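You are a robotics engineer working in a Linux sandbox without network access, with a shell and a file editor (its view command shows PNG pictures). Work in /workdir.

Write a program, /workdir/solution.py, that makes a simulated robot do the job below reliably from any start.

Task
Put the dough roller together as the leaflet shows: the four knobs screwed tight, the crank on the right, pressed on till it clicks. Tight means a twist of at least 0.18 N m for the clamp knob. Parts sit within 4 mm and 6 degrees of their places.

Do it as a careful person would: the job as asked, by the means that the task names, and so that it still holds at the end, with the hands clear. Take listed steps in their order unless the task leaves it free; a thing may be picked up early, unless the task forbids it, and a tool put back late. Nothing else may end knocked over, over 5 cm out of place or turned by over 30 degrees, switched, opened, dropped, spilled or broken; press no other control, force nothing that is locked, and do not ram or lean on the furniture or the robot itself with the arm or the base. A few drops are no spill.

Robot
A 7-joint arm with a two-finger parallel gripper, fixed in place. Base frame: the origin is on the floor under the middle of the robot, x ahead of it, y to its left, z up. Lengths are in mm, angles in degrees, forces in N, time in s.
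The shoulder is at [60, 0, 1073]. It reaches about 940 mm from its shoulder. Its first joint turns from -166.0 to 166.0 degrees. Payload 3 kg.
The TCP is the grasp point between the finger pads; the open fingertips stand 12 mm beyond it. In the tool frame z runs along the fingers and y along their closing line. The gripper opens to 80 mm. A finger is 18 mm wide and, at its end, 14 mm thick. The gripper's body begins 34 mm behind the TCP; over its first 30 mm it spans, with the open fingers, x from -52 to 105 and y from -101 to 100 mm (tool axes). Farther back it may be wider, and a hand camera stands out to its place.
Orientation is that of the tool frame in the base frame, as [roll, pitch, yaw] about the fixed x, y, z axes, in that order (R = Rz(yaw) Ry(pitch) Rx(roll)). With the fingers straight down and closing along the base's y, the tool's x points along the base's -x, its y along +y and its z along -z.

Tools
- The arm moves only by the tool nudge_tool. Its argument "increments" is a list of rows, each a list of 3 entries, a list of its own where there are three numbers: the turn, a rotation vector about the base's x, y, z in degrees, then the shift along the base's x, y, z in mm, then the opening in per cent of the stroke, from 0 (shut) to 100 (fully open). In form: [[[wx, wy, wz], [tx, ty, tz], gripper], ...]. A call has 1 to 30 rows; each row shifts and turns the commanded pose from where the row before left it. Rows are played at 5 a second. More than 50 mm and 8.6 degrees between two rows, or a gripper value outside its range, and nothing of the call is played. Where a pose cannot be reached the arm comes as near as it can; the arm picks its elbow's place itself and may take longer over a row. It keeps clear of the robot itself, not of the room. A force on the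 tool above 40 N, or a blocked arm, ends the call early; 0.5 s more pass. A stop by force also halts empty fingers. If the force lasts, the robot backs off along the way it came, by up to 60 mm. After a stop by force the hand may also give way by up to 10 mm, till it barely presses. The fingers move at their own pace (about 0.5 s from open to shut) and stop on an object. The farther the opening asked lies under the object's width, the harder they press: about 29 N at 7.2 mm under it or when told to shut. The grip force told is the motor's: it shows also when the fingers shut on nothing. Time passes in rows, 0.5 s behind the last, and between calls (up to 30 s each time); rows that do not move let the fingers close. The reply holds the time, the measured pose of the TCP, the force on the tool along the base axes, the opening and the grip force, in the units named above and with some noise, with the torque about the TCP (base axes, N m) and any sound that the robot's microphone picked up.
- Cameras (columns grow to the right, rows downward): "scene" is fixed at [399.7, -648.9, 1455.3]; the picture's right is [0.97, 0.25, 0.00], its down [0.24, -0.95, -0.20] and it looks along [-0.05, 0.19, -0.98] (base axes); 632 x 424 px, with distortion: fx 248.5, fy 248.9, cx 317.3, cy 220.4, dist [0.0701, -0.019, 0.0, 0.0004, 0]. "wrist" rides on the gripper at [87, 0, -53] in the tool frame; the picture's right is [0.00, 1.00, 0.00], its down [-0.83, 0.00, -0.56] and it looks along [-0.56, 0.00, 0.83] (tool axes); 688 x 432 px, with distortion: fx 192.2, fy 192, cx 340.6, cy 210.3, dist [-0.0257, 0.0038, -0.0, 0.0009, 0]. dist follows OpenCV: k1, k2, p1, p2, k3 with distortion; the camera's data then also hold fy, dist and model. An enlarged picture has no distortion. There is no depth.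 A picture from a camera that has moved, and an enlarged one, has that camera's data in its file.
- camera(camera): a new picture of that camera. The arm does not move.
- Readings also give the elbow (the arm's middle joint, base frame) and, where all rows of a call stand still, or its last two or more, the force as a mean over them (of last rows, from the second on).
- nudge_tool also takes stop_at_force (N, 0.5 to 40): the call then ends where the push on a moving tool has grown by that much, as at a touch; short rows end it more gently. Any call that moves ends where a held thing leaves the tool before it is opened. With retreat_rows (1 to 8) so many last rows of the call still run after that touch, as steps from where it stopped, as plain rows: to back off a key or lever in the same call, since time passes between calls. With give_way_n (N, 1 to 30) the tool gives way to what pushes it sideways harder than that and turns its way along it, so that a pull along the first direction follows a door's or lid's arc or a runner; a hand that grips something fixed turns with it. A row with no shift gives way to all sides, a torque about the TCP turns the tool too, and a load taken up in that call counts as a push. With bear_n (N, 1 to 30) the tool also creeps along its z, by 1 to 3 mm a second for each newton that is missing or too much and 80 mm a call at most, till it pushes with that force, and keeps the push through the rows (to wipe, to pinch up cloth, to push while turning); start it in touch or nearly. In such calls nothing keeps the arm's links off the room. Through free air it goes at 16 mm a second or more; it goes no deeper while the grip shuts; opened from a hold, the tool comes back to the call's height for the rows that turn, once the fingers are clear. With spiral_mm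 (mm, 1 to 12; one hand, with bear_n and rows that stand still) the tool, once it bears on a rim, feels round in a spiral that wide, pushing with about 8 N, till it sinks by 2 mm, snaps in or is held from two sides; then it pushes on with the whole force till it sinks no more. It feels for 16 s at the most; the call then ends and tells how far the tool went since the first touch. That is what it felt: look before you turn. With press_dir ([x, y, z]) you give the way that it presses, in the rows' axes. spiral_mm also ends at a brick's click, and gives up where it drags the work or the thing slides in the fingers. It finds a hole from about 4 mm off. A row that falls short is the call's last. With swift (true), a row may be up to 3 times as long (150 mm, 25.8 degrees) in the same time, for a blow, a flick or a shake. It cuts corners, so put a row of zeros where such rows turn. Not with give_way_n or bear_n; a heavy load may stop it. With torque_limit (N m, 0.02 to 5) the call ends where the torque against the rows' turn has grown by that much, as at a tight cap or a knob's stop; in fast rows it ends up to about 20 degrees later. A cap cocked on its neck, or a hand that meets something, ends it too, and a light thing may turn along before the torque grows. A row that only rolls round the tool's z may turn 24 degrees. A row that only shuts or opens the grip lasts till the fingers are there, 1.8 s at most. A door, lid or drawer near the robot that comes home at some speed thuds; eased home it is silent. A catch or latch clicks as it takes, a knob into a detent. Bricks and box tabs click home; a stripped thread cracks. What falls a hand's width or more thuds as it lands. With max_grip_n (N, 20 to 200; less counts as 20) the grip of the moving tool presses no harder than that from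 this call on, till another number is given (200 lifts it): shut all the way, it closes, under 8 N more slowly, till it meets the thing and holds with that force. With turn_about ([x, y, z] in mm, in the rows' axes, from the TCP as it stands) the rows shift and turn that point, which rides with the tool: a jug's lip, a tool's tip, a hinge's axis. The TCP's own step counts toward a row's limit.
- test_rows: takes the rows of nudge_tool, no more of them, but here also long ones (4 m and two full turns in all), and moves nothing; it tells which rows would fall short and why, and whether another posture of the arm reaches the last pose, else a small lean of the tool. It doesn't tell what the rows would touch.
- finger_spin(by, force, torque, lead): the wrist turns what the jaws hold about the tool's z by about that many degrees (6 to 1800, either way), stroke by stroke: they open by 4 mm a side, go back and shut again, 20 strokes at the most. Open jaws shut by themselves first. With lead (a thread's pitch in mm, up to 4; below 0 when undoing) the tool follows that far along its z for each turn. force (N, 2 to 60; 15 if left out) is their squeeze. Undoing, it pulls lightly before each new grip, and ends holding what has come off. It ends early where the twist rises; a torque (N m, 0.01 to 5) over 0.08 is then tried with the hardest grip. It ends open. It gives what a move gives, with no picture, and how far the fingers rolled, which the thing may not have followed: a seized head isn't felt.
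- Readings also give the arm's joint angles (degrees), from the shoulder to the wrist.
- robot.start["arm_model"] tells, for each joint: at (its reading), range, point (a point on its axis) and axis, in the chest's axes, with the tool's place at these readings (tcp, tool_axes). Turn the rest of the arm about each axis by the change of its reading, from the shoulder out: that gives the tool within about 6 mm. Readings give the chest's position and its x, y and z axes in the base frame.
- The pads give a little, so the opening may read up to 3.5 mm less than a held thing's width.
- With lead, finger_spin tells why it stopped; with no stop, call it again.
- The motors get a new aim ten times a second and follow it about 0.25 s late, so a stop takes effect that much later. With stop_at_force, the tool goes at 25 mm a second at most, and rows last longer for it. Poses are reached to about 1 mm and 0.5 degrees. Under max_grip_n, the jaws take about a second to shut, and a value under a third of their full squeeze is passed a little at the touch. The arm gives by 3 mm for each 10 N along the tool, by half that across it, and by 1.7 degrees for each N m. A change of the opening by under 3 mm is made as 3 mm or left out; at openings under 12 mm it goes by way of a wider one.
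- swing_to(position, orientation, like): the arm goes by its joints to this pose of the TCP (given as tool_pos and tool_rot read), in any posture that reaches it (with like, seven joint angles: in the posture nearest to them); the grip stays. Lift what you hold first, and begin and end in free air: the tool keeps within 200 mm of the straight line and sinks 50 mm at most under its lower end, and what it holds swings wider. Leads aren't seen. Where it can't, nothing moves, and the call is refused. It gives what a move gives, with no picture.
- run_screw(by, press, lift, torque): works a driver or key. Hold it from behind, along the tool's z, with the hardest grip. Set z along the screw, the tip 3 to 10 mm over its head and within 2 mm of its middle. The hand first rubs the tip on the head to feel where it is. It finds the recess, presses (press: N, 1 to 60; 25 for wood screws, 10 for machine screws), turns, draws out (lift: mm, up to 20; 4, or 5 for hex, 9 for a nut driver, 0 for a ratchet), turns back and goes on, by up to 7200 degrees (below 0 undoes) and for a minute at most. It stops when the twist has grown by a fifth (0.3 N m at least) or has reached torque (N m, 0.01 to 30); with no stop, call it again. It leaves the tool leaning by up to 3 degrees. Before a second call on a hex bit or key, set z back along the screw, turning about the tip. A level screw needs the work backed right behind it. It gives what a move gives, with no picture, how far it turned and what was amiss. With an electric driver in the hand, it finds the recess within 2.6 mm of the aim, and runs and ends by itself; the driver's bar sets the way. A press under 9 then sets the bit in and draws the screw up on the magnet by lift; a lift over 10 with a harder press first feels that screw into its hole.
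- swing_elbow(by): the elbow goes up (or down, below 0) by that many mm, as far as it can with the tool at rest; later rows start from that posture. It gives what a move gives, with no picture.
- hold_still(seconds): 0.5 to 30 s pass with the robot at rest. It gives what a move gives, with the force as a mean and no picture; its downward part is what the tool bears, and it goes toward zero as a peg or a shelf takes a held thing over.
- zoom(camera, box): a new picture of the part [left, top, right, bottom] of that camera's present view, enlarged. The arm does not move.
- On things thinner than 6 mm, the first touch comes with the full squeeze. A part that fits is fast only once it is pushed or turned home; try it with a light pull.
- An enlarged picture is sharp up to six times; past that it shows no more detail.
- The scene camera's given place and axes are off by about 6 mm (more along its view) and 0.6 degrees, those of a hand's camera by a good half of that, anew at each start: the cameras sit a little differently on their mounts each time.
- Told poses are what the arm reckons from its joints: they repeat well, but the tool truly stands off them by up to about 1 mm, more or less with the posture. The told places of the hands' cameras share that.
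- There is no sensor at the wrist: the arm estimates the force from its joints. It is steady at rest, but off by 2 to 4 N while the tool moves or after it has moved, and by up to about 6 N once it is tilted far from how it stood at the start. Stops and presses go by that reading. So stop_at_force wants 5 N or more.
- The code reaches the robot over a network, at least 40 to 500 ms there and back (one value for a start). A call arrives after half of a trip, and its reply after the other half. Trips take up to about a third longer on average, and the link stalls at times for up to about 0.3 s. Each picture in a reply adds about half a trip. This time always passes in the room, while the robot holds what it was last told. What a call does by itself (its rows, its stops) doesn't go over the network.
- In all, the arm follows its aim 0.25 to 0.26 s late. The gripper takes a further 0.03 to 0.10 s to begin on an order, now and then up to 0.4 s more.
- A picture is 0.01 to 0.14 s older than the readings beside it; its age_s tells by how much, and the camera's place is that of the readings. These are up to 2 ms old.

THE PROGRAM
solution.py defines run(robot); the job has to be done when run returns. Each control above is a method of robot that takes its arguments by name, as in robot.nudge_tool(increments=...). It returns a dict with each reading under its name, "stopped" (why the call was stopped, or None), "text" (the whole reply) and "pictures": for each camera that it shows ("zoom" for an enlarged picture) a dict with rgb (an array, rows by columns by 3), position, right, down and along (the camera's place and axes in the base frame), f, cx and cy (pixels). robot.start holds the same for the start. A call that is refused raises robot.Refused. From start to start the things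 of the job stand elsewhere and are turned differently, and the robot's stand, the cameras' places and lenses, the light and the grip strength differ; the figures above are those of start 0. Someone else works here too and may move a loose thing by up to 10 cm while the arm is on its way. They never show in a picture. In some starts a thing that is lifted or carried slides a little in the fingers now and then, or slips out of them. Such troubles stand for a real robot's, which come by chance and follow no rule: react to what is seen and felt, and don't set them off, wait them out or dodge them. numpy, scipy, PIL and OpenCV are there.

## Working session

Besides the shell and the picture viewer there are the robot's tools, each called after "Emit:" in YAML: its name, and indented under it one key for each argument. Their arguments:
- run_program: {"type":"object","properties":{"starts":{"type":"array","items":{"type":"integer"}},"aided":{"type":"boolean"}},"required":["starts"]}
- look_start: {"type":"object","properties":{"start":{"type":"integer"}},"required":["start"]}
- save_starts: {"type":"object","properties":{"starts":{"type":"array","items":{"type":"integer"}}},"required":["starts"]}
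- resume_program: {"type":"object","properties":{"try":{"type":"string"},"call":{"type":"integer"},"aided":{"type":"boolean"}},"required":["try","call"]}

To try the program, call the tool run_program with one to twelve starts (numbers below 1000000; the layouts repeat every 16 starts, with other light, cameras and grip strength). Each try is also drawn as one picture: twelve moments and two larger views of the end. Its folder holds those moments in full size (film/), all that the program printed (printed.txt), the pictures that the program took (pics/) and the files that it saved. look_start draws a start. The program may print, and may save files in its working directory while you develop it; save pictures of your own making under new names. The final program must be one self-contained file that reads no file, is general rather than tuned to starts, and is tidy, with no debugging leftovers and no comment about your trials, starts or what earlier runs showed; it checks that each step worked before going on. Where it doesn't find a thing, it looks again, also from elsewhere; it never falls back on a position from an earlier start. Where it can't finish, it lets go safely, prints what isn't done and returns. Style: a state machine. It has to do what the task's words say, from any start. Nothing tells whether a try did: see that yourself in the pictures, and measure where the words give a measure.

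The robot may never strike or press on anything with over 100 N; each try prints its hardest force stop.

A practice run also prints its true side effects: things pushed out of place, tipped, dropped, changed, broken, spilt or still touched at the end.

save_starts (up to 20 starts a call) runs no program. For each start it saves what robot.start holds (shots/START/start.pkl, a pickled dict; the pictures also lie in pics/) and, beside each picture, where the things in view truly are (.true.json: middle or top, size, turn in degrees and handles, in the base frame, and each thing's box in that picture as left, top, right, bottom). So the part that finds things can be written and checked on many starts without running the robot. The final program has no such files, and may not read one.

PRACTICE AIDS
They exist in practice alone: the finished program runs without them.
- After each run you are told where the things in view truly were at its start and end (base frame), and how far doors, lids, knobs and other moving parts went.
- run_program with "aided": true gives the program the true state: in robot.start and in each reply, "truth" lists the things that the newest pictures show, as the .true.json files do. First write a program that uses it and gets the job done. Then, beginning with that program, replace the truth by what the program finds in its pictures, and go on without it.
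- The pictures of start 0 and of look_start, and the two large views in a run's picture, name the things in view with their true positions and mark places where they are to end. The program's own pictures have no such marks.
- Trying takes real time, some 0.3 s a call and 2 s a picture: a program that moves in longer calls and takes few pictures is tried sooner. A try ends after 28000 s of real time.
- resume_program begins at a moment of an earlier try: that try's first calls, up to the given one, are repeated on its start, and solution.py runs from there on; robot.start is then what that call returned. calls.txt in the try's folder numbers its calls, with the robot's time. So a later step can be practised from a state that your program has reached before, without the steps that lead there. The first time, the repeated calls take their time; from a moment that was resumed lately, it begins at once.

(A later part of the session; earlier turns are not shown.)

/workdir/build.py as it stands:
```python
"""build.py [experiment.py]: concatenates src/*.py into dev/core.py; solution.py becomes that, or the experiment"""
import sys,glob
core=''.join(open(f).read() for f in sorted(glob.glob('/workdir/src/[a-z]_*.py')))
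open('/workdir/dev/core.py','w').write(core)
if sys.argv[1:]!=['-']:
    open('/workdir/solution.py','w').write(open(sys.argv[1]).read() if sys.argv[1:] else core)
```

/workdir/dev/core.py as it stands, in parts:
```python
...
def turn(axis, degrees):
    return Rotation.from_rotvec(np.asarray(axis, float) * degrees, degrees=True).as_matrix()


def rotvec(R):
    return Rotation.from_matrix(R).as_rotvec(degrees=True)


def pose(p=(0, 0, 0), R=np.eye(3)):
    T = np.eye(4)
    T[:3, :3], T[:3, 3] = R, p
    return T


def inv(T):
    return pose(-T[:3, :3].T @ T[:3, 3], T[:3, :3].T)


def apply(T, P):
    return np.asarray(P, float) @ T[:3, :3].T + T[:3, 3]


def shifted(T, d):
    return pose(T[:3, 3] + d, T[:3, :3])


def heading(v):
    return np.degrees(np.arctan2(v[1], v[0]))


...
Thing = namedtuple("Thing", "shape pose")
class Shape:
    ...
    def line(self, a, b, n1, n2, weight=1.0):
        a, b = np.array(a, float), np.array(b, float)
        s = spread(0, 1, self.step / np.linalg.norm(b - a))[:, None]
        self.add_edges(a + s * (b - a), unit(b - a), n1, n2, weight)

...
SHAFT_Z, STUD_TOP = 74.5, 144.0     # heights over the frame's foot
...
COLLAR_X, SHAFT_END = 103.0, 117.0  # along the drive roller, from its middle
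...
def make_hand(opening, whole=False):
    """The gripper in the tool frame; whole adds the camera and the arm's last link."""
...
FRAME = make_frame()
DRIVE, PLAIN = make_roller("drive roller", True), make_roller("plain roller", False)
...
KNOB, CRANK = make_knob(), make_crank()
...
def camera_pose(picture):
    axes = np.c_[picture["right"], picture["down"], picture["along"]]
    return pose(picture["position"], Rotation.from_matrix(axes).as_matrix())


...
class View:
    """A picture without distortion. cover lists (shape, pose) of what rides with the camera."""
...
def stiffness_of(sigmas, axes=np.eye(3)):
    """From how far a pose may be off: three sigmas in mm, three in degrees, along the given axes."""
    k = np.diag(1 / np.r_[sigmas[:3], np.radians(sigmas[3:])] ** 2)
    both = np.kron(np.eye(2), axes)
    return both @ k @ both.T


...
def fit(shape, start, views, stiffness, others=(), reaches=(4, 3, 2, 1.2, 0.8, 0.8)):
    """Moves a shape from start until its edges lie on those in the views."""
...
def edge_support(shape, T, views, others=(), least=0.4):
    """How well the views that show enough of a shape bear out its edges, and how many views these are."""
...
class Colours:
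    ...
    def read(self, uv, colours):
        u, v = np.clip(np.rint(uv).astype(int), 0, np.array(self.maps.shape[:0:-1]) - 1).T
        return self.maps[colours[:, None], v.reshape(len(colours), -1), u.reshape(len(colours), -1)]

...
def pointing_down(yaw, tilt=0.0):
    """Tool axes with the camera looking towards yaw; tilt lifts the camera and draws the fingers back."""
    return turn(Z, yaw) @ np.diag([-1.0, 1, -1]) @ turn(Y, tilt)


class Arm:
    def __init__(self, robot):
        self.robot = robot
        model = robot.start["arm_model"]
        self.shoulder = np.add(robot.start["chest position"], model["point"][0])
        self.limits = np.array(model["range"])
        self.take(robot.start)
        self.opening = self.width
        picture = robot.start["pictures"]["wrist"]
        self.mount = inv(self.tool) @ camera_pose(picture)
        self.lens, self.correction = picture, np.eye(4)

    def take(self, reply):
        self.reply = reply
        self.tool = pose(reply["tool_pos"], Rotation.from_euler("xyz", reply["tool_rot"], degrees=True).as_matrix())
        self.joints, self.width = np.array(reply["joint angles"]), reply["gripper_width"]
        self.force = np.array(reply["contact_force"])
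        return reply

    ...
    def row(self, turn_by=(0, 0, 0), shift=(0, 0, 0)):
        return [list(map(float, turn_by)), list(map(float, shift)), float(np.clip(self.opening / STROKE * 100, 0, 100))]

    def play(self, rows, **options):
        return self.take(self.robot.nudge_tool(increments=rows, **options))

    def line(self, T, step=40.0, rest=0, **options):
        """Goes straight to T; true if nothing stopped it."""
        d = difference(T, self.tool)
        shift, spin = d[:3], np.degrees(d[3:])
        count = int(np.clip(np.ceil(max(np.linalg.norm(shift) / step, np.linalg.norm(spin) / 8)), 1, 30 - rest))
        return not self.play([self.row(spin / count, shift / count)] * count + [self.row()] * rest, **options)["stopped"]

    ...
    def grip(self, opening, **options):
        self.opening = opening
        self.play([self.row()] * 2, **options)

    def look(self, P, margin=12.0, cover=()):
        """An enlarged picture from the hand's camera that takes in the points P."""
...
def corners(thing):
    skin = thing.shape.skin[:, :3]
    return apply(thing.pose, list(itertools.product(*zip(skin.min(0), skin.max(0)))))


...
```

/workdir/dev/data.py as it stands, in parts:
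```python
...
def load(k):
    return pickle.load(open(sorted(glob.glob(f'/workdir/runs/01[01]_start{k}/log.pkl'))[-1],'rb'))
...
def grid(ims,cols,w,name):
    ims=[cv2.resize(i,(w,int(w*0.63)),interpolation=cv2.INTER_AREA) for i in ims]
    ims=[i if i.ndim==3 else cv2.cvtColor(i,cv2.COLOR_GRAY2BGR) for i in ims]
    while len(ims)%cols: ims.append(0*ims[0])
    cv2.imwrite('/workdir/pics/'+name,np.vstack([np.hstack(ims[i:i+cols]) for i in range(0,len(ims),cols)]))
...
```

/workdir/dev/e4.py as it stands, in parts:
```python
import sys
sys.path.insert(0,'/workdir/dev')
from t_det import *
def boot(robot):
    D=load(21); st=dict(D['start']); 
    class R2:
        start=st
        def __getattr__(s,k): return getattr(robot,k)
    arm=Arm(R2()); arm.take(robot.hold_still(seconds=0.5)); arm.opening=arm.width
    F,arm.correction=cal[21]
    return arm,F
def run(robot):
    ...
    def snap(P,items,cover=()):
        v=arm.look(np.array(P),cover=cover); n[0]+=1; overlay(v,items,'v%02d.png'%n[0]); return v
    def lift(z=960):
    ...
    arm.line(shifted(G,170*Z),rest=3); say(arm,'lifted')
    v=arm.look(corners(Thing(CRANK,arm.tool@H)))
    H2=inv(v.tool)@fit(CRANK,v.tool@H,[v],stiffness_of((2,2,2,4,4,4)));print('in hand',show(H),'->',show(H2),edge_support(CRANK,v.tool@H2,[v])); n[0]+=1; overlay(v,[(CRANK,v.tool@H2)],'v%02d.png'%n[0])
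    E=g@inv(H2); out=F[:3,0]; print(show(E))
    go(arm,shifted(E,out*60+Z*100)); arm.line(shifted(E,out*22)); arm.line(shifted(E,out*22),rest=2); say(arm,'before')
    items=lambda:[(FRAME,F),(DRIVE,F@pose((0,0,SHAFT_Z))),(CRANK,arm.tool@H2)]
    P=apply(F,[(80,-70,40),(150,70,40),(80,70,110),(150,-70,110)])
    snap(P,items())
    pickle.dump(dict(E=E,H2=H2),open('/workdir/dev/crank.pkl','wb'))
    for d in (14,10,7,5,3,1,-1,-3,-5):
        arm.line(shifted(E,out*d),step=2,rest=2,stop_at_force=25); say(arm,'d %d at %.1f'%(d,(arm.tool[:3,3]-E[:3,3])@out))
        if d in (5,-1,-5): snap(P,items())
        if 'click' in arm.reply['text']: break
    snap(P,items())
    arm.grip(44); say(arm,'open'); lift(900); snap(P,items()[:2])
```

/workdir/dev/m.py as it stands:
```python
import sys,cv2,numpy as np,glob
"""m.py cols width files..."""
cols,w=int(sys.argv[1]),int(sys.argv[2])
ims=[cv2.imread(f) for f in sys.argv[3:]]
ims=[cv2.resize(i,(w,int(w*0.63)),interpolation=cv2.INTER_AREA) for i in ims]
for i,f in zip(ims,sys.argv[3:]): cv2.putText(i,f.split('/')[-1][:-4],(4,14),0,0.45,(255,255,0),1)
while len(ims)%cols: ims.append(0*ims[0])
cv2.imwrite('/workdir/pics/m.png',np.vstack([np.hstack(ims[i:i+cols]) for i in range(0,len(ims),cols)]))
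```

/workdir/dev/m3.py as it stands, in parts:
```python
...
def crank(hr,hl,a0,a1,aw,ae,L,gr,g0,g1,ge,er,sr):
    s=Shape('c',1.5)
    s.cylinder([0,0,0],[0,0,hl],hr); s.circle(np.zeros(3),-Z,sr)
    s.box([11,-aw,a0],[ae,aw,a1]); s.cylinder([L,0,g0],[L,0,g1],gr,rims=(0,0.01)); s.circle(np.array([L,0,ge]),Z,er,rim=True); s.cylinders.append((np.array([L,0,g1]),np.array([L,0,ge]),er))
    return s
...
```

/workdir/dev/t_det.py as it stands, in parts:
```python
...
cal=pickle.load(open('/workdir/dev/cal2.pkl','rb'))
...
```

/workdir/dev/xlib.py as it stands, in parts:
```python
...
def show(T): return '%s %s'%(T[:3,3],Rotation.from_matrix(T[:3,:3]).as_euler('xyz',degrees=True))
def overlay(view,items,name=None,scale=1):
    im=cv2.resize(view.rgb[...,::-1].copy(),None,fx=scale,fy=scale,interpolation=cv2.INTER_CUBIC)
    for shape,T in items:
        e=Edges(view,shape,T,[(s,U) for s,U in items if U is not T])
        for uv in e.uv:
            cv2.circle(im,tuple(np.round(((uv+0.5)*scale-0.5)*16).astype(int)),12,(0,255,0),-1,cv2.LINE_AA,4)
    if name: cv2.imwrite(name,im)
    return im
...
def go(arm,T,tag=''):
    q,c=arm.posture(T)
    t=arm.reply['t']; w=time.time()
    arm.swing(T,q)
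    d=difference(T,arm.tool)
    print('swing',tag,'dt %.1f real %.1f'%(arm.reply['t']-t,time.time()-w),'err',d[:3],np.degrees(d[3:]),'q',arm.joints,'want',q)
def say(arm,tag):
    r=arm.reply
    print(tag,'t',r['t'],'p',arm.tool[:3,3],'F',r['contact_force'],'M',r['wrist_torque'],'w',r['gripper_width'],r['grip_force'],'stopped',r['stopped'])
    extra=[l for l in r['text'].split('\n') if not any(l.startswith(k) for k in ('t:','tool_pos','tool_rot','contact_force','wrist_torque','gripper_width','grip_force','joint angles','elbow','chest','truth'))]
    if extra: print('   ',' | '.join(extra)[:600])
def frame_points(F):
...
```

View /workdir/pics/m.png

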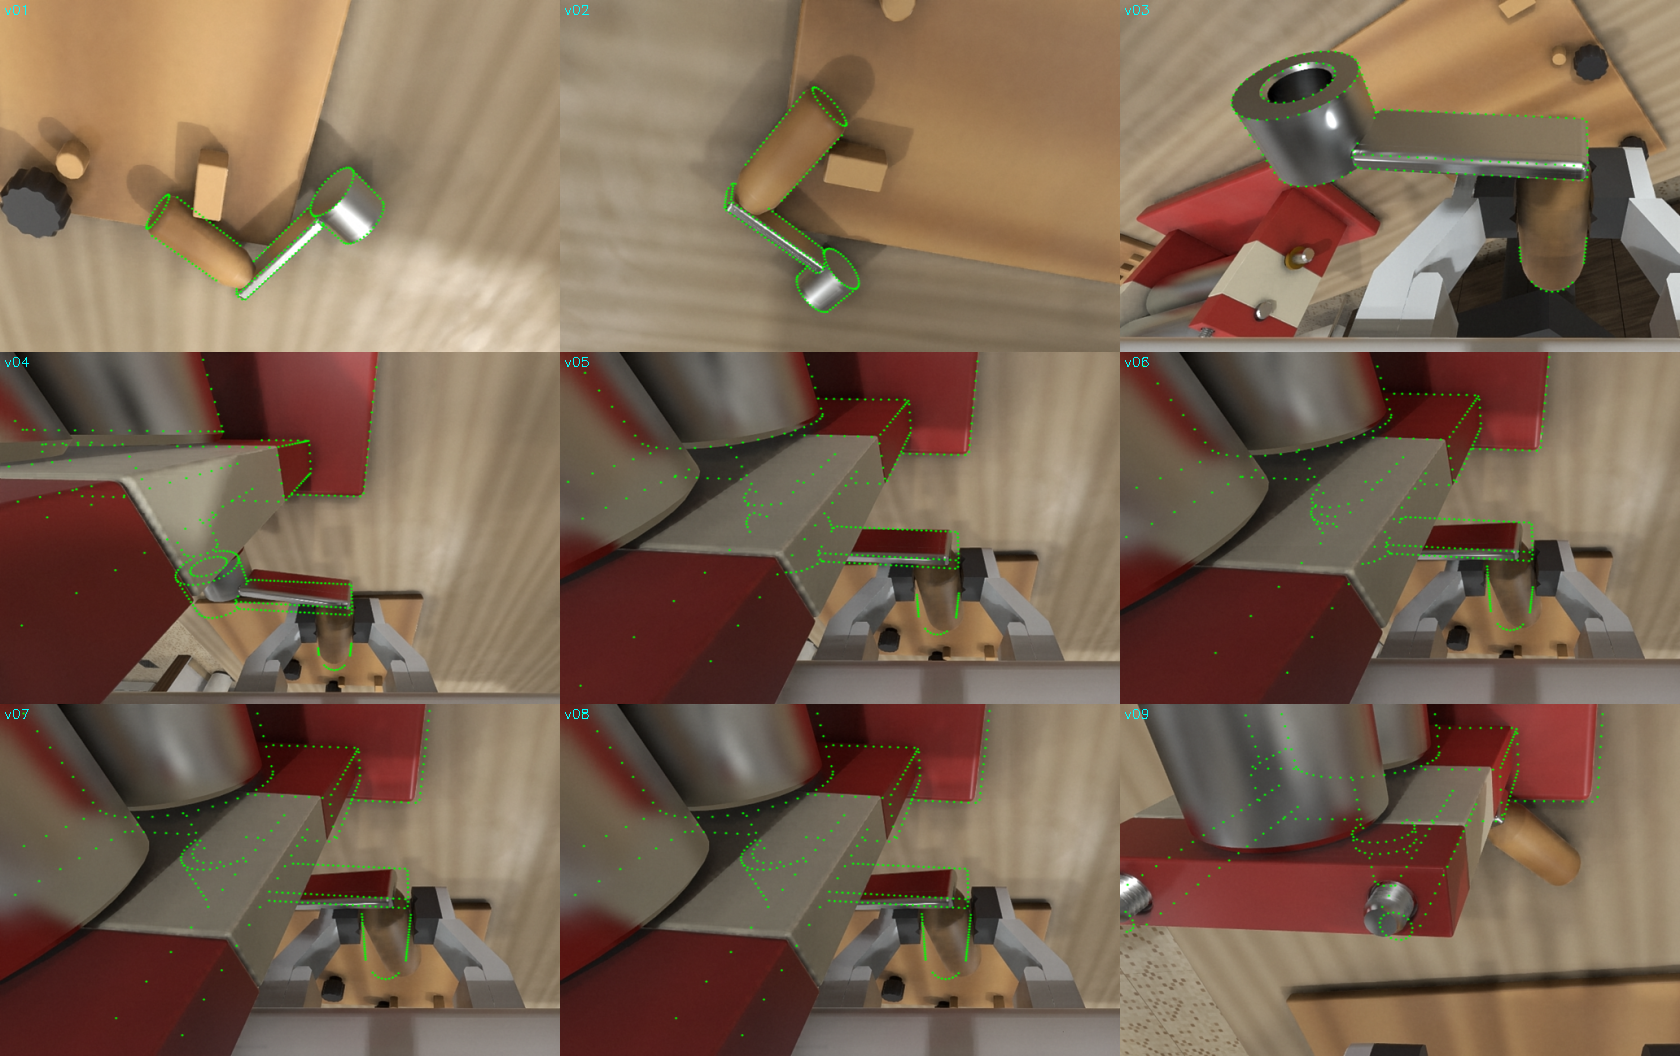

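```bash
cd /workdir && cat >> dev/data.py <<'EOF'
import json
def pics(run,kind='zoom'):
    out=[]
    for f in sorted(glob.glob(f'/workdir/runs/{run}*/pics/*_{kind}.json')):
        d=json.load(open(f)); d['rgb']=cv2.imread(f[:-4]+'png')[...,::-1].copy(); d['file']=f; out.append(d)
    return out
EOF
cd dev && cat > t1.py <<'EOF'
from t_det import *
F,C=cal[21]; P=pics('014'); print([p['file'][-12:] for p in P[-10:]])
D=load(21); st=D['start']
tool0=pose(st['tool_pos'],Rotation.from_euler('xyz',st['tool_rot'],degrees=True).as_matrix()); mount=inv(tool0)@camera_pose(st['pictures']['wrist'])
H2=pickle.load(open('crank.pkl','rb'))['H2']; ims=[]
for p in P[-7:-5]:
    tool=camera_pose(p)@inv(mount); v=View(p,C,tool,[(make_hand(18.7),tool)])
    others=[(TALL,F@pose((88,0,SHAFT_Z+21))),(TOP,F@pose((88,0,SHAFT_Z+52)))]
    best=[]
    for a in (-12,-6,0,6,12):
      for b in (-10,0,10):
        S=pose((0,0,2))@pose(R=turn(X,a)@turn(Y,b))@pose((0,0,-2))@H2
        T=fit(CRANK,tool@S,[v],stiffness_of((2,2,2,4,4,4)),others); best.append((edge_support(CRANK,T,[v],others,0.1),a,b,T))
    s,a,b,T=max(best,key=lambda o:o[0].merit); Hn=inv(tool)@T
    print(s,a,b,show(Hn),'rot in tool',rotvec(Hn[:3,:3]@H2[:3,:3].T),'handle pt',apply(Hn,(56,0,33)),apply(H2,(56,0,33)))
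    ims.append(overlay(v,[(CRANK,T)],scale=2))
grid(ims,2,900,'m.png')
EOF
python3 t1.py; sed -n '/^16[0-9]\|^17[0-9]/p' ../runs/014_start21/calls.txt
```

```text
['92_zoom.json', '97_zoom.json', '00_zoom.json', '08_zoom.json', '12_zoom.json', '18_zoom.json', '22_zoom.json', '25_zoom.json', '26_zoom.json', '29_zoom.json']
Support(share=np.float64(0.921375634438166), merit=np.float64(161.62958845712097), views=1) 0 0 [ 34.09 -55.74   5.52] [-90.28   3.57  90.24] rot in tool [ 0.01 -0.    0.01] handle pt [ 0.86 -0.    1.87] [ 0.86 -0.01  1.87]
Support(share=np.float64(0.8035614643542546), merit=np.float64(88.97560489145454), views=1) -12 0 [ 34.3  -56.92  14.43] [-89.7   11.04  88.44] rot in tool [-7.46  0.66 -1.86] handle pt [ 2.81 -1.05  3.87] [ 0.86 -0.01  1.87]
160 335.7 s hold_still
161 336.9 s nudge_tool
162 339.9 s swing_to
163 341.5 s nudge_tool
164 341.6 s zoom
165 345.0 s swing_to
166 345.8 s nudge_tool
167 345.9 s zoom
168 347.3 s nudge_tool
169 351.1 s swing_to
170 352.3 s nudge_tool
171 353.7 s nudge_tool
172 354.9 s nudge_tool
173 357.1 s nudge_tool
174 357.2 s zoom
175 364.2 s swing_to
176 365.6 s nudge_tool
177 366.8 s nudge_tool
178 366.9 s zoom
179 369.1 s nudge_tool
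```

```bash
cd /workdir && cat > dev/e5.py <<'EOF'
import sys
sys.path.insert(0,'/workdir/dev')
from e4 import *
def run(robot):
    arm,F=boot(robot); n=[0]
    T=pose((764.67,-437.89,754.92),Rotation.from_euler('xyz',(90.16,-3.26,-121.57),degrees=True).as_matrix())
    G=pose(apply(T,(56,0,38))+2*Z,pointing_down(heading(T[:3,2])+0)); 
    if (G[:3,0]@arm.tool[:3,0])<0: G=pose(G[:3,3],pointing_down(heading(T[:3,2])+180))
    arm.line(shifted(G,15*Z),rest=1); arm.line(G,step=8,rest=1,stop_at_force=10); say(arm,'down')
    arm.grip(0); say(arm,'gripped'); H=[inv(arm.tool)@T]
    arm.line(shifted(G,170*Z),rest=1); say(arm,'lifted')
    def hand(tag):
        v=arm.look(corners(Thing(CRANK,arm.tool@H[0])))
        H[0]=inv(v.tool)@fit(CRANK,v.tool@H[0],[v],stiffness_of((2,2,2,4,4,4)),reaches=(6,5,4,3,2,1,1));print(tag,arm.reply['t'],show(H[0]),apply(H[0],(56,0,38)),'%.2f'%edge_support(CRANK,v.tool@H[0],[v]).share,arm.width); n[0]+=1; overlay(v,[(CRANK,v.tool@H[0])],'v%02d.png'%n[0])
    for k in range(4):
        hand('still'); arm.take(robot.hold_still(seconds=4))
    hand('still')
    T0=arm.tool
    for k in range(3):
        go(arm,pose(T0[:3,3]+(-100,100*(k+1),30),turn(Z,-70*(k+1))@T0[:3,:3])); hand('swung')
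    for k in range(3):
        arm.line(shifted(arm.tool,(0,200*(-1)**k,0)),rest=1); hand('line')
EOF
python3 build.py dev/e5.py
```

```text
(no output)
```

Emit:
resume_program:
  try: "014_start21"
  call: 169
  aided: true

```text
start 21: the program ran to its end; ended at 392 s after 26 calls; force stops 0; side effects: wj crank is still touched; picture: runs/015_start21/film.png
truly, at the start (base frame, mm): roller frame middle [620.0, -30.0, 812.0], turned -97.0 degrees; drive roller middle [595.0, 193.0, 768.0], turned -82.0 degrees; plain roller middle [574.0, 271.0, 768.0], turned -82.0 degrees; tall bearing block middle [697.0, -266.0, 769.0], turned -95.0 degrees; top bearing block middle [556.0, -296.0, 758.0], turned -82.0 degrees; tall bearing block middle [658.0, -377.0, 769.0], turned 33.0 degrees; top bearing block middle [618.0, -267.0, 758.0], turned -176.0 degrees; clamp knob middle [509.0, -350.0, 758.0], turned 3.0 degrees; clamp knob middle [515.0, -440.0, 758.0], turned -90.0 degrees; clamp knob middle [573.0, -386.0, 758.0], turned -90.0 degrees; clamp knob middle [625.0, -454.0, 758.0], turned 33.0 degrees; crank middle [720.0, -443.0, 756.0], turned -121.0 degrees; parts board middle [610.0, -360.0, 751.0], turned -90.0 degrees
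truly, at the end (base frame, mm): roller frame middle [620.0, -30.0, 812.0], turned -96.0 degrees; drive roller middle [619.0, -40.0, 815.0], turned 174.0 degrees; plain roller middle [620.0, -31.0, 857.0], turned -6.0 degrees; tall bearing block middle [630.0, 57.0, 836.0], turned -97.0 degrees; top bearing block middle [630.0, 57.0, 867.0], turned 83.0 degrees; tall bearing block middle [610.0, -117.0, 836.0], turned -96.0 degrees; top bearing block middle [610.0, -118.0, 867.0], turned 84.0 degrees; clamp knob middle [603.0, 60.0, 887.0], turned -7.0 degrees; clamp knob middle [514.0, -440.0, 758.0], turned -91.0 degrees; clamp knob middle [572.0, -386.0, 758.0], turned -90.0 degrees; clamp knob middle [625.0, -453.0, 758.0], turned 33.0 degrees; crank middle [577.0, 22.0, 955.0], turned 29.0 degrees; roller cradle middle [590.0, 234.0, 747.0], turned -82.0 degrees; leaflet middle [978.0, -88.0, 873.0], turned -90.0 degrees; parts board middle [610.0, -359.0, 751.0], turned -90.0 degrees
down t 354.9 p [ 703.4 -465.6  760.5] F [-1.0, -0.8, 0.8] M [0.0, -0.21, 0.0] w 43.9 0.1 stopped None
    joints allow a turn about the tool's z of: [310.0, -30.0]
gripped t 356.1 p [ 703.6 -465.5  760.4] F [-0.7, -1.0, 1.5] M [0.06, -0.16, -0.05] w 18.7 31.2 stopped None
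    mean force: [-0.85, -0.75, 1.22] | joints allow a turn about the tool's z of: [310.0, -30.0]
lifted t 358.0 p [ 703.  -465.3  928.8] F [0.0, -0.8, -1.8] M [0.05, -0.06, 0.01] w 18.7 31.9 stopped None
    joints allow a turn about the tool's z of: [310.0, -30.0]
still 358.0 [ 37.47 -56.06   5.63] [-90.35   3.67  89.68] [-0.22  0.02  1.82] 0.94 18.7
still 362.9 [ 37.51 -56.03   5.64] [-90.33   3.72  89.71] [-0.21  0.03  1.79] 0.93 18.7
still 367.8 [ 37.54 -56.01   5.67] [-90.34   3.73  89.75] [-0.21  0.02  1.8 ] 0.94 18.7
still 372.6 [ 37.58 -55.98   5.7 ] [-90.36   3.73  89.8 ] [-0.22  0.02  1.81] 0.94 18.7
still 377.4 [ 37.63 -55.95   5.7 ] [-90.35   3.74  89.85] [-0.22  0.01  1.81] 0.94 18.7
swing  dt 2.8 real 2.9 err [-0.1  0.  -0.3] [ 0.1  -0.02 -0.1 ] q [ -37.8   24.9    4.3  101.1   -2.4   54.1 -111.2] want [ -38.29   24.97    4.92  101.13   -2.61   54.1  -111.  ]
swung 380.2 [ 37.68 -55.95   5.71] [-90.31   3.7   89.84] [-0.16  0.03  1.89] 0.88 18.7
swing  dt 2.8 real 3.0 err [ 0.  -0.1 -0.1] [ 0.   0.  -0.1] q [-23.2  16.9  -3.1 113.5   1.3  49.7 -35.7] want [-25.43  16.87  -0.66 113.49   0.36  49.7  -35.  ]
swung 383.0 [ 37.68 -55.91   5.76] [-90.11   3.96  89.84] [-0.16  0.05  1.82] 0.93 18.7
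swing  dt 2.9 real 3.3 err [ 0.3  0.2 -0.4] [-0.01  0.22 -0.4 ] q [-20.3  11.    3.4 122.   -0.6  46.7  44.4] want [-20.76  11.23   3.89 121.78  -0.94  46.95  45.  ]
swung 385.9 [ 37.67 -55.88   5.71] [-90.09   3.83  89.94] [-0.27  0.03  1.91] 0.88 18.7
line 387.9 [ 37.69 -55.88   5.72] [-90.04   3.85  89.95] [-0.26  0.02  1.93] 0.88 18.7
line 390.1 [ 37.68 -55.88   5.72] [-90.08   3.87  89.93] [-0.25  0.03  1.89] 0.87 18.7
line 392.1 [ 37.7  -55.86   5.74] [-90.03   3.85  89.97] [-0.27  0.03  1.96] 0.88 18.7
```

```bash
cd /workdir && cat > dev/e6.py <<'EOF'
import sys
sys.path.insert(0,'/workdir/dev')
from e4 import *
def run(robot):
    arm,F=boot(robot); n=[0]; arm.opening=0
    H=[pose((37.7,-55.86,5.74),Rotation.from_euler('xyz',(-90.03,3.85,89.97),degrees=True).as_matrix())]
    def hand(tag):
        v=arm.look(corners(Thing(CRANK,arm.tool@H[0])))
        H[0]=inv(v.tool)@fit(CRANK,v.tool@H[0],[v],stiffness_of((2,2,2,4,4,4)),reaches=(4,3,2,1,1));print(tag,arm.reply['t'],show(H[0]),apply(H[0],(56,0,38)),'%.2f'%edge_support(CRANK,v.tool@H[0],[v]).share,arm.width); n[0]+=1; overlay(v,[(CRANK,v.tool@H[0])],'v%02d.png'%n[0])
    def snap(P,items,cover=()):
        v=arm.look(np.array(P),cover=cover); n[0]+=1; overlay(v,items,'v%02d.png'%n[0]); return v
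    g=[g for g in (F@pose((COLLAR_X,0,SHAFT_Z),np.c_[s*Y,s*Z,X]) for s in (1,-1)) if (g@inv(H[0]))[2,2]<0][0]
    E=g@inv(H[0]); out=F[:3,0]
    go(arm,shifted(E,out*60+Z*100)); arm.line(shifted(E,out*45),rest=1); hand('near'); E=g@inv(H[0])
    arm.line(shifted(E,out*20),rest=1);arm.line(shifted(E,out*20),rest=2); say(arm,'before'); print(E[:3,3]+out*20)
    items=lambda:[(FRAME,F),(DRIVE,F@pose((0,0,SHAFT_Z))),(CRANK,arm.tool@H[0])]
    P=apply(F,[(80,-70,40),(150,70,40),(80,70,110),(150,-70,110)])
    snap(P,items())
    pickle.dump(dict(E=E,H2=H[0]),open('/workdir/dev/crank.pkl','wb'))
    for d in (14,11,8,6,4,2,0,-2,-4,-6):
        arm.line(shifted(E,out*d),step=2,rest=2,stop_at_force=25); say(arm,'d %d at %.1f'%(d,(arm.tool[:3,3]-E[:3,3])@out))
        if d in (6,0,-4): snap(P,items())
        if 'click' in arm.reply['text']: break
    snap(P,items())
    arm.grip(44); say(arm,'open'); arm.line(shifted(arm.tool,out*70+Z*10)); snap(P,items()[:2])
EOF
python3 build.py dev/e6.py; tail -1 runs/015_start21/calls.txt
```

```text
195 392.2 s zoom
```

Emit:
resume_program:
  try: "015_start21"
  call: 195
  aided: true

```text
start 21: the program ran to its end; ended at 418 s after 24 calls; force stops 0; side effects: none; picture: runs/016_start21/film.png
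truly, at the start (base frame, mm): roller frame middle [620.0, -30.0, 812.0], turned -97.0 degrees; drive roller middle [595.0, 193.0, 768.0], turned -82.0 degrees; plain roller middle [574.0, 271.0, 768.0], turned -82.0 degrees; tall bearing block middle [697.0, -266.0, 769.0], turned -95.0 degrees; top bearing block middle [556.0, -296.0, 758.0], turned -82.0 degrees; tall bearing block middle [658.0, -377.0, 769.0], turned 33.0 degrees; top bearing block middle [618.0, -267.0, 758.0], turned -176.0 degrees; clamp knob middle [509.0, -350.0, 758.0], turned 3.0 degrees; clamp knob middle [515.0, -440.0, 758.0], turned -90.0 degrees; clamp knob middle [573.0, -386.0, 758.0], turned -90.0 degrees; clamp knob middle [625.0, -454.0, 758.0], turned 33.0 degrees; crank middle [720.0, -443.0, 756.0], turned -121.0 degrees; parts board middle [610.0, -360.0, 751.0], turned -90.0 degrees
truly, at the end (base frame, mm): roller frame middle [620.0, -30.0, 812.0], turned -97.0 degrees; drive roller middle [619.0, -37.0, 815.0], turned 174.0 degrees; plain roller middle [620.0, -31.0, 857.0], turned -7.0 degrees; tall bearing block middle [630.0, 57.0, 836.0], turned -96.0 degrees; top bearing block middle [630.0, 58.0, 867.0], turned 83.0 degrees; tall bearing block middle [610.0, -117.0, 836.0], turned -97.0 degrees; top bearing block middle [609.0, -117.0, 867.0], turned 83.0 degrees; clamp knob middle [603.0, 61.0, 887.0], turned -7.0 degrees; clamp knob middle [514.0, -440.0, 758.0], turned -91.0 degrees; clamp knob middle [572.0, -386.0, 758.0], turned -90.0 degrees; clamp knob middle [625.0, -453.0, 758.0], turned 33.0 degrees; crank middle [630.0, -173.0, 753.0], turned 31.0 degrees; parts board middle [610.0, -359.0, 751.0], turned -90.0 degrees; leaflet middle [978.0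, -88.0, 873.0], turned -90.0 degrees
7, -1.4, -2.0] M [0.15, -0.18, 0.15] w 18.7 32.4 stopped None
    mean force: [-1.5, -1.43, -1.78] | joints allow a turn about the tool's z of: [70.0, -320.0]
[ 657.09 -194.92  820.88]
d 14 at 18.1 t 400.7 p [ 658.2 -193.1  821.3] F [-1.0, -8.8, -2.2] M [-0.19, -0.41, 0.56] w 18.7 31.9 stopped None
    mean force: [-1.17, -8.8, -2.21] | joints allow a turn about the tool's z of: [70.0, -320.0]
d 11 at 15.0 t 402.5 p [ 659.5 -190.2  822.6] F [3.4, -17.8, -3.1] M [-0.17, -0.43, 0.69] w 19.4 31.6 stopped None
    mean force: [3.49, -18.17, -3.05] | joints allow a turn about the tool's z of: [70.0, -320.0]
d 8 at 8.1 t 404.3 p [ 659.1 -183.2  822. ] F [6.5, -19.3, -2.5] M [0.11, -0.05, 0.72] w 20.7 31.9 stopped None
    mean force: [6.55, -19.37, -2.54] | joints allow a turn about the tool's z of: [70.0, -320.0]
d 6 at 5.7 t 405.7 p [ 658.3 -180.7  820.8] F [5.5, -17.8, -1.2] M [-0.01, -0.04, 0.6] w 21.1 31.7 stopped None
    mean force: [5.47, -17.85, -1.32] | joints allow a turn about the tool's z of: [70.0, -320.0]
d 4 at 3.1 t 407.1 p [ 660.1 -178.3  821.4] F [7.0, -17.8, -2.6] M [-0.03, -0.34, 0.52] w 21.8 32.0 stopped None
    mean force: [7.06, -17.85, -2.65] | joints allow a turn about the tool's z of: [70.0, -320.0]
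d 2 at 0.4 t 408.3 p [ 658.5 -175.4  819.9] F [4.4, -13.2, -0.1] M [0.02, -0.23, 0.51] w 21.1 32.1 stopped None
    mean force: [4.84, -13.57, -0.61] | joints allow a turn about the tool's z of: [70.0, -320.0]
d 0 at 0.5 t 409.6 p [ 658.4 -175.4  820.6] F [4.1, -14.2, -1.1] M [-0.12, -0.23, 0.54] w 21.1 32.2 stopped None
    mean force: [3.83, -14.06, -1.25] | joints allow a turn about the tool's z of: [70.0, -330.0]
d -2 at -0.5 t 411.1 p [ 659.1 -174.5  820.3] F [3.2, -16.4, -2.8] M [-0.16, -0.37, 0.64] w 21.4 32.0 stopped None
    mean force: [3.19, -16.31, -2.94] | joints allow a turn about the tool's z of: [70.0, -330.0]
d -4 at -2.3 t 412.6 p [ 659.8 -172.8  820.9] F [2.3, -17.6, -2.2] M [-0.38, -0.26, 0.9] w 21.8 32.0 stopped None
    mean force: [2.8, -17.92, -2.07] | joints allow a turn about the tool's z of: [70.0, -330.0]
d -6 at -3.9 t 414.2 p [ 660.2 -171.2  821.1] F [4.1, -22.9, -3.3] M [-0.43, -0.43, 1.04] w 21.8 31.9 stopped None
    mean force: [4.11, -22.98, -3.17] | joints allow a turn about the tool's z of: [70.0, -330.0]
open t 416.5 p [ 659.4 -174.6  821.4] F [0.2, 0.6, -1.1] M [-0.1, -0.06, 0.06] w 44.5 0.1 stopped None
    mean force: [-0.61, -0.35, -1.05] | joints allow a turn about the tool's z of: [70.0, -320.0]
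```

```bash
cd /workdir && head -5 runs/016_start21/printed.txt | cut -c1-200; python3 dev/m.py 3 560 runs/016_start21/v0[1-7].png
```

```text
swing  dt 1.5 real 1.7 err [-0.03  0.88 -0.01] [-0.08 -0.04 -0.04] q [-23.   27.3   1.6 103.2  -2.1  53.2  76.3] want [-24.28  27.33   3.16 103.31  -3.02  53.17  77.  ]
near 396.3 [ 36.07 -56.34   7.65] [-92.08  -0.03  89.32] [-1.24  0.11  6.3 ] 0.26 18.7
before t 398.8 p [ 657.6 -194.7  820.7] F [-1.7, -1.4, -2.0] M [0.15, -0.18, 0.15] w 18.7 32.4 stopped None
    mean force: [-1.5, -1.43, -1.78] | joints allow a turn about the tool's z of: [70.0, -320.0]
[ 657.09 -194.92  820.88]
```

View /workdir/pics/m.png

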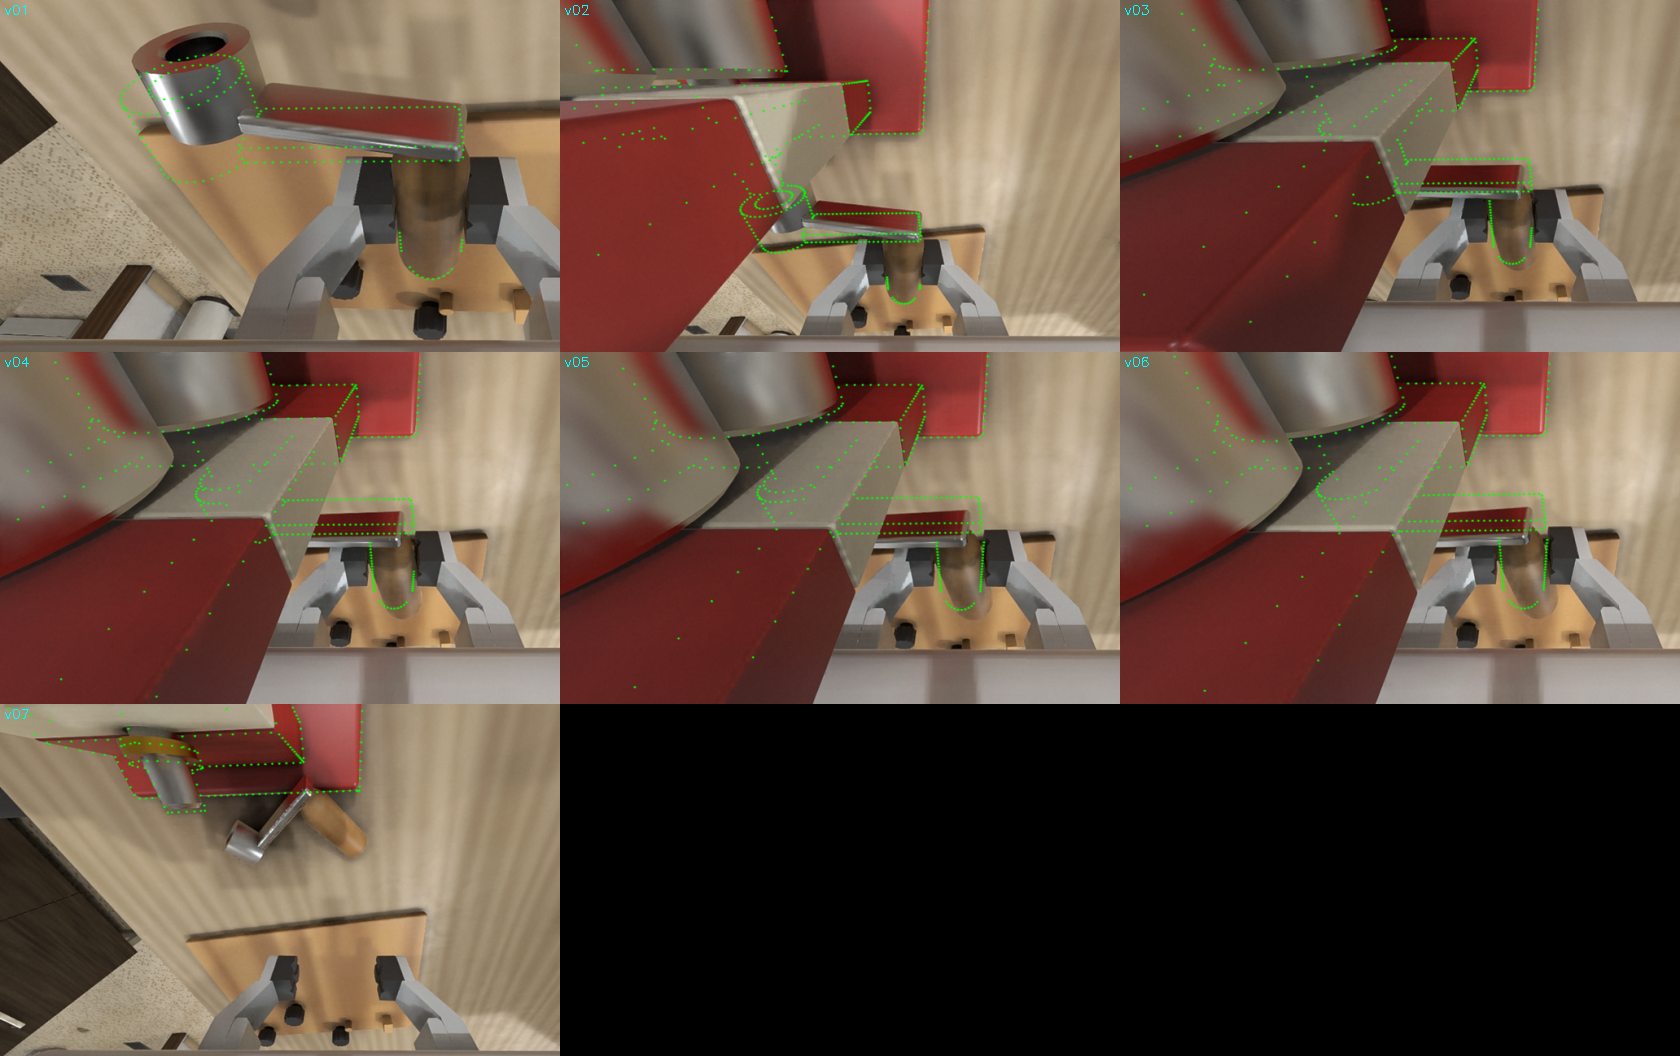

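```bash
cd /workdir && ls runs/016_start21/film runs/014_start21/film; tail -26 runs/016_start21/calls.txt | head -8; cd dev; cat > t1.py <<'EOF'
from t_det import *
F,C=cal[21]; P=pics('016')
D=load(21); st=D['start']
tool0=pose(st['tool_pos'],Rotation.from_euler('xyz',st['tool_rot'],degrees=True).as_matrix()); mount=inv(tool0)@camera_pose(st['pictures']['wrist'])
H2=pose((37.7,-55.86,5.74),Rotation.from_euler('xyz',(-90.03,3.85,89.97),degrees=True).as_matrix()); ims=[]
for p in P[-7:-6]:
    tool=camera_pose(p)@inv(mount); v=View(p,C,tool,[(make_hand(18.7),tool)])
    best=[]
    for a in (-18,-12,-6,0,6,12):
      for b in (-10,0,10):
        S=pose((0,0,2))@pose(R=turn(X,a)@turn(Y,b))@pose((0,0,-2))@H2
        T=fit(CRANK,tool@S,[v],stiffness_of((2,2,2,4,4,4))); best.append((edge_support(CRANK,T,[v],[],0.1),a,b,T))
    s,a,b,T=max(best,key=lambda o:o[0].merit); Hn=inv(tool)@T
    print(s,a,b,show(Hn),'rot in tool',rotvec(Hn[:3,:3]@H2[:3,:3].T),'handle pt',apply(Hn,(56,0,38)),apply(H2,(56,0,38)))
EOF
python3 t1.py
```

```text
runs/014_start21/film:
00_334s.png
01_334s.png
02_352s.png
03_352s.png
04_352s.png
05_352s.png
06_372s.png
07_372s.png
08_372s.png
09_372s.png
10_385s.png
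11_385s.png

runs/016_start21/film:
00_347s.png
01_347s.png
02_368s.png
03_368s.png
04_368s.png
05_388s.png
06_388s.png
07_410s.png
08_410s.png
09_410s.png
10_418s.png
11_418s.png
194 392.1 s nudge_tool
195 392.2 s zoom
196 393.4 s hold_still
197 394.9 s swing_to
198 396.3 s nudge_tool
199 396.4 s zoom
200 397.6 s nudge_tool
201 398.8 s nudge_tool
Support(share=np.float64(0.6133474764418946), merit=np.float64(56.46330255402282), views=1) -12 0 [ 40.33 -55.01  15.19] [-90.83  11.29  89.15] rot in tool [-7.45 -0.74 -0.72] handle pt [3.15 0.36 3.68] [-0.27  0.03  1.96]
```

```bash
cd /workdir && python3 - <<'EOF'
s=open('dev/e6.py').read()
s=s.replace("""        H[0]=inv(v.tool)@fit(CRANK,v.tool@H[0],[v],stiffness_of((2,2,2,4,4,4)),reaches=(4,3,2,1,1));""","""        Ts=[fit(CRANK,v.tool@pose((0,0,2))@pose(R=turn(X,a)@turn(Y,b))@pose((0,0,-2))@H[0],[v],stiffness_of((3,3,3,5,5,5)),reaches=(6,4,3,2,1,1)) for a in (-14,-7,0,7) for b in (-6,0,6)]
        H[0]=inv(v.tool)@max(Ts,key=lambda T:edge_support(CRANK,T,[v]).merit);""")
s=s.replace("go(arm,shifted(E,out*60+Z*100)); arm.line(shifted(E,out*45),rest=1); hand('near'); E=g@inv(H[0])","hand('near'); E=g@inv(H[0]); arm.line(shifted(E,out*38),rest=1); hand('again'); E=g@inv(H[0])")
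s=s.replace("out*20","out*22").replace("for d in (14,11,8,6,4,2,0,-2,-4,-6)","for d in (16,13,10,7,4,2,0,-2,-4,-6,-8)").replace("(6,0,-4)","(7,0,-4)")
open('dev/e6.py','w').write(s)
s=open('dev/xlib.py').read()
s=s.replace("if extra: print('   ',' | '.join(extra)[:600])","extra=[l for l in extra if not l.startswith(('joints allow','mean force'))]\n    if extra: print('   ',' | '.join(extra)[:300])")
open('dev/xlib.py','w').write(s)
EOF
python3 build.py dev/e6.py
```

```text
(no output)
```

Emit:
resume_program:
  try: "016_start21"
  call: 199
  aided: true

```text
start 21: the program ran to its end; ended at 422 s after 25 calls; force stops 0; side effects: none; picture: runs/017_start21/film.png
truly, at the start (base frame, mm): roller frame middle [620.0, -30.0, 812.0], turned -97.0 degrees; drive roller middle [595.0, 193.0, 768.0], turned -82.0 degrees; plain roller middle [574.0, 271.0, 768.0], turned -82.0 degrees; tall bearing block middle [697.0, -266.0, 769.0], turned -95.0 degrees; top bearing block middle [556.0, -296.0, 758.0], turned -82.0 degrees; tall bearing block middle [658.0, -377.0, 769.0], turned 33.0 degrees; top bearing block middle [618.0, -267.0, 758.0], turned -176.0 degrees; clamp knob middle [509.0, -350.0, 758.0], turned 3.0 degrees; clamp knob middle [515.0, -440.0, 758.0], turned -90.0 degrees; clamp knob middle [573.0, -386.0, 758.0], turned -90.0 degrees; clamp knob middle [625.0, -454.0, 758.0], turned 33.0 degrees; crank middle [720.0, -443.0, 756.0], turned -121.0 degrees; parts board middle [610.0, -360.0, 751.0], turned -90.0 degrees
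truly, at the end (base frame, mm): roller frame middle [620.0, -29.0, 812.0], turned -96.0 degrees; drive roller middle [619.0, -37.0, 815.0], turned -6.0 degrees; plain roller middle [620.0, -30.0, 857.0], turned -6.0 degrees; tall bearing block middle [630.0, 58.0, 836.0], turned -96.0 degrees; top bearing block middle [630.0, 58.0, 867.0], turned 83.0 degrees; tall bearing block middle [610.0, -117.0, 836.0], turned -96.0 degrees; top bearing block middle [610.0, -117.0, 867.0], turned 84.0 degrees; clamp knob middle [603.0, 61.0, 887.0], turned -7.0 degrees; clamp knob middle [514.0, -440.0, 758.0], turned -91.0 degrees; clamp knob middle [572.0, -386.0, 758.0], turned -90.0 degrees; clamp knob middle [625.0, -453.0, 758.0], turned 33.0 degrees; crank middle [605.0, -167.0, 788.0], turned 173.0 degrees; parts board middle [610.0, -359.0, 751.0], turned -90.0 degrees; leaflet middle [978.0, -88.0, 873.0], turned -90.0 degrees
near 397.6 [ 42.17 -55.09  13.15] [-90.06  10.82  89.84] [4.32 0.01 2.59] 0.91 18.7
again 399.1 [ 42.25 -55.03  13.07] [-89.98  10.78  89.94] [4.31 0.03 2.6 ] 0.89 18.7
before t 401.8 p [ 656.9 -201.9  817.6] F [-0.1, 0.1, -1.1] M [-0.04, -0.15, -0.13] w 18.7 32.4 stopped None
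[ 656.81 -202.25  817.1 ]
d 16 at 15.8 t 403.6 p [ 657.6 -196.1  816.3] F [-1.2, -0.9, -2.0] M [0.09, -0.26, 0.02] w 18.7 31.7 stopped None
d 13 at 13.1 t 405.1 p [ 658.  -193.4  817.4] F [-0.9, 0.6, -2.0] M [-0.03, -0.35, 0.0] w 18.7 31.9 stopped None
d 10 at 9.9 t 406.4 p [ 658.7 -190.3  817.1] F [-0.7, 0.8, -2.3] M [-0.14, -0.19, 0.14] w 18.7 32.0 stopped None
d 7 at 6.5 t 407.9 p [ 658.  -186.8  817.4] F [0.8, 0.0, -3.5] M [-0.02, -0.05, -0.16] w 18.7 32.2 stopped None
d 4 at 4.1 t 409.5 p [ 658.6 -184.4  816.7] F [0.0, -0.7, -2.6] M [-0.02, -0.11, -0.12] w 18.7 32.3 stopped None
d 2 at 2.7 t 410.9 p [ 659.1 -183.1  817. ] F [-0.5, 0.5, -2.5] M [-0.11, -0.19, -0.11] w 18.7 32.1 stopped None
d 0 at -0.7 t 412.3 p [ 659.3 -179.7  816.9] F [1.3, 0.7, -1.4] M [-0.33, -0.12, 0.01] w 18.7 32.0 stopped None
    heard: snap
d -2 at -0.7 t 413.7 p [ 659.3 -179.7  816.8] F [0.1, -2.7, -1.3] M [-0.29, -0.08, 0.01] w 18.7 32.2 stopped None
d -4 at -0.8 t 415.1 p [ 659.3 -179.6  817. ] F [1.6, -7.1, -2.9] M [-0.15, -0.18, 0.02] w 18.7 31.9 stopped None
d -6 at -1.2 t 417.1 p [ 659.8 -179.2  817.2] F [2.2, -17.7, -2.3] M [-0.05, -0.15, 0.19] w 18.7 32.0 stopped None
d -8 at -2.7 t 418.9 p [ 660.2 -177.8  817.5] F [2.5, -27.5, -2.2] M [-0.08, -0.2, 0.25] w 18.7 32.7 stopped None
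open t 420.7 p [ 659.8 -177.   817.5] F [0.3, 0.0, -1.3] M [-0.12, -0.15, -0.07] w 43.9 0.0 stopped None
```

```bash
cd /workdir && cat > dev/e7.py <<'EOF'
import sys
sys.path.insert(0,'/workdir/dev')
from e4 import *
def run(robot):
    arm,F=boot(robot); arm.opening=0
    E=pickle.load(open('/workdir/dev/crank.pkl','rb'))['E']; out=F[:3,0]
    for k in range(16):
        arm.play([arm.row(shift=-0.5*out),arm.row(),arm.row()]); say(arm,'at %.1f'%((arm.tool[:3,3]-E[:3,3])@out))
        if 'heard' in arm.reply['text']: break
    for k in range(14):
        arm.play([arm.row(shift=1.0*out),arm.row(),arm.row()]); say(arm,'pull %.1f'%((arm.tool[:3,3]-E[:3,3])@out))
EOF
python3 build.py dev/e7.py; tail -18 runs/017_start21/calls.txt | head -12
```

```text
207 403.6 s nudge_tool
208 405.1 s nudge_tool
209 406.4 s nudge_tool
210 407.9 s nudge_tool
211 408.0 s zoom
212 409.5 s nudge_tool
213 410.9 s nudge_tool
214 412.3 s nudge_tool
215 412.4 s zoom
216 413.7 s nudge_tool
217 415.1 s nudge_tool
218 415.4 s zoom
```

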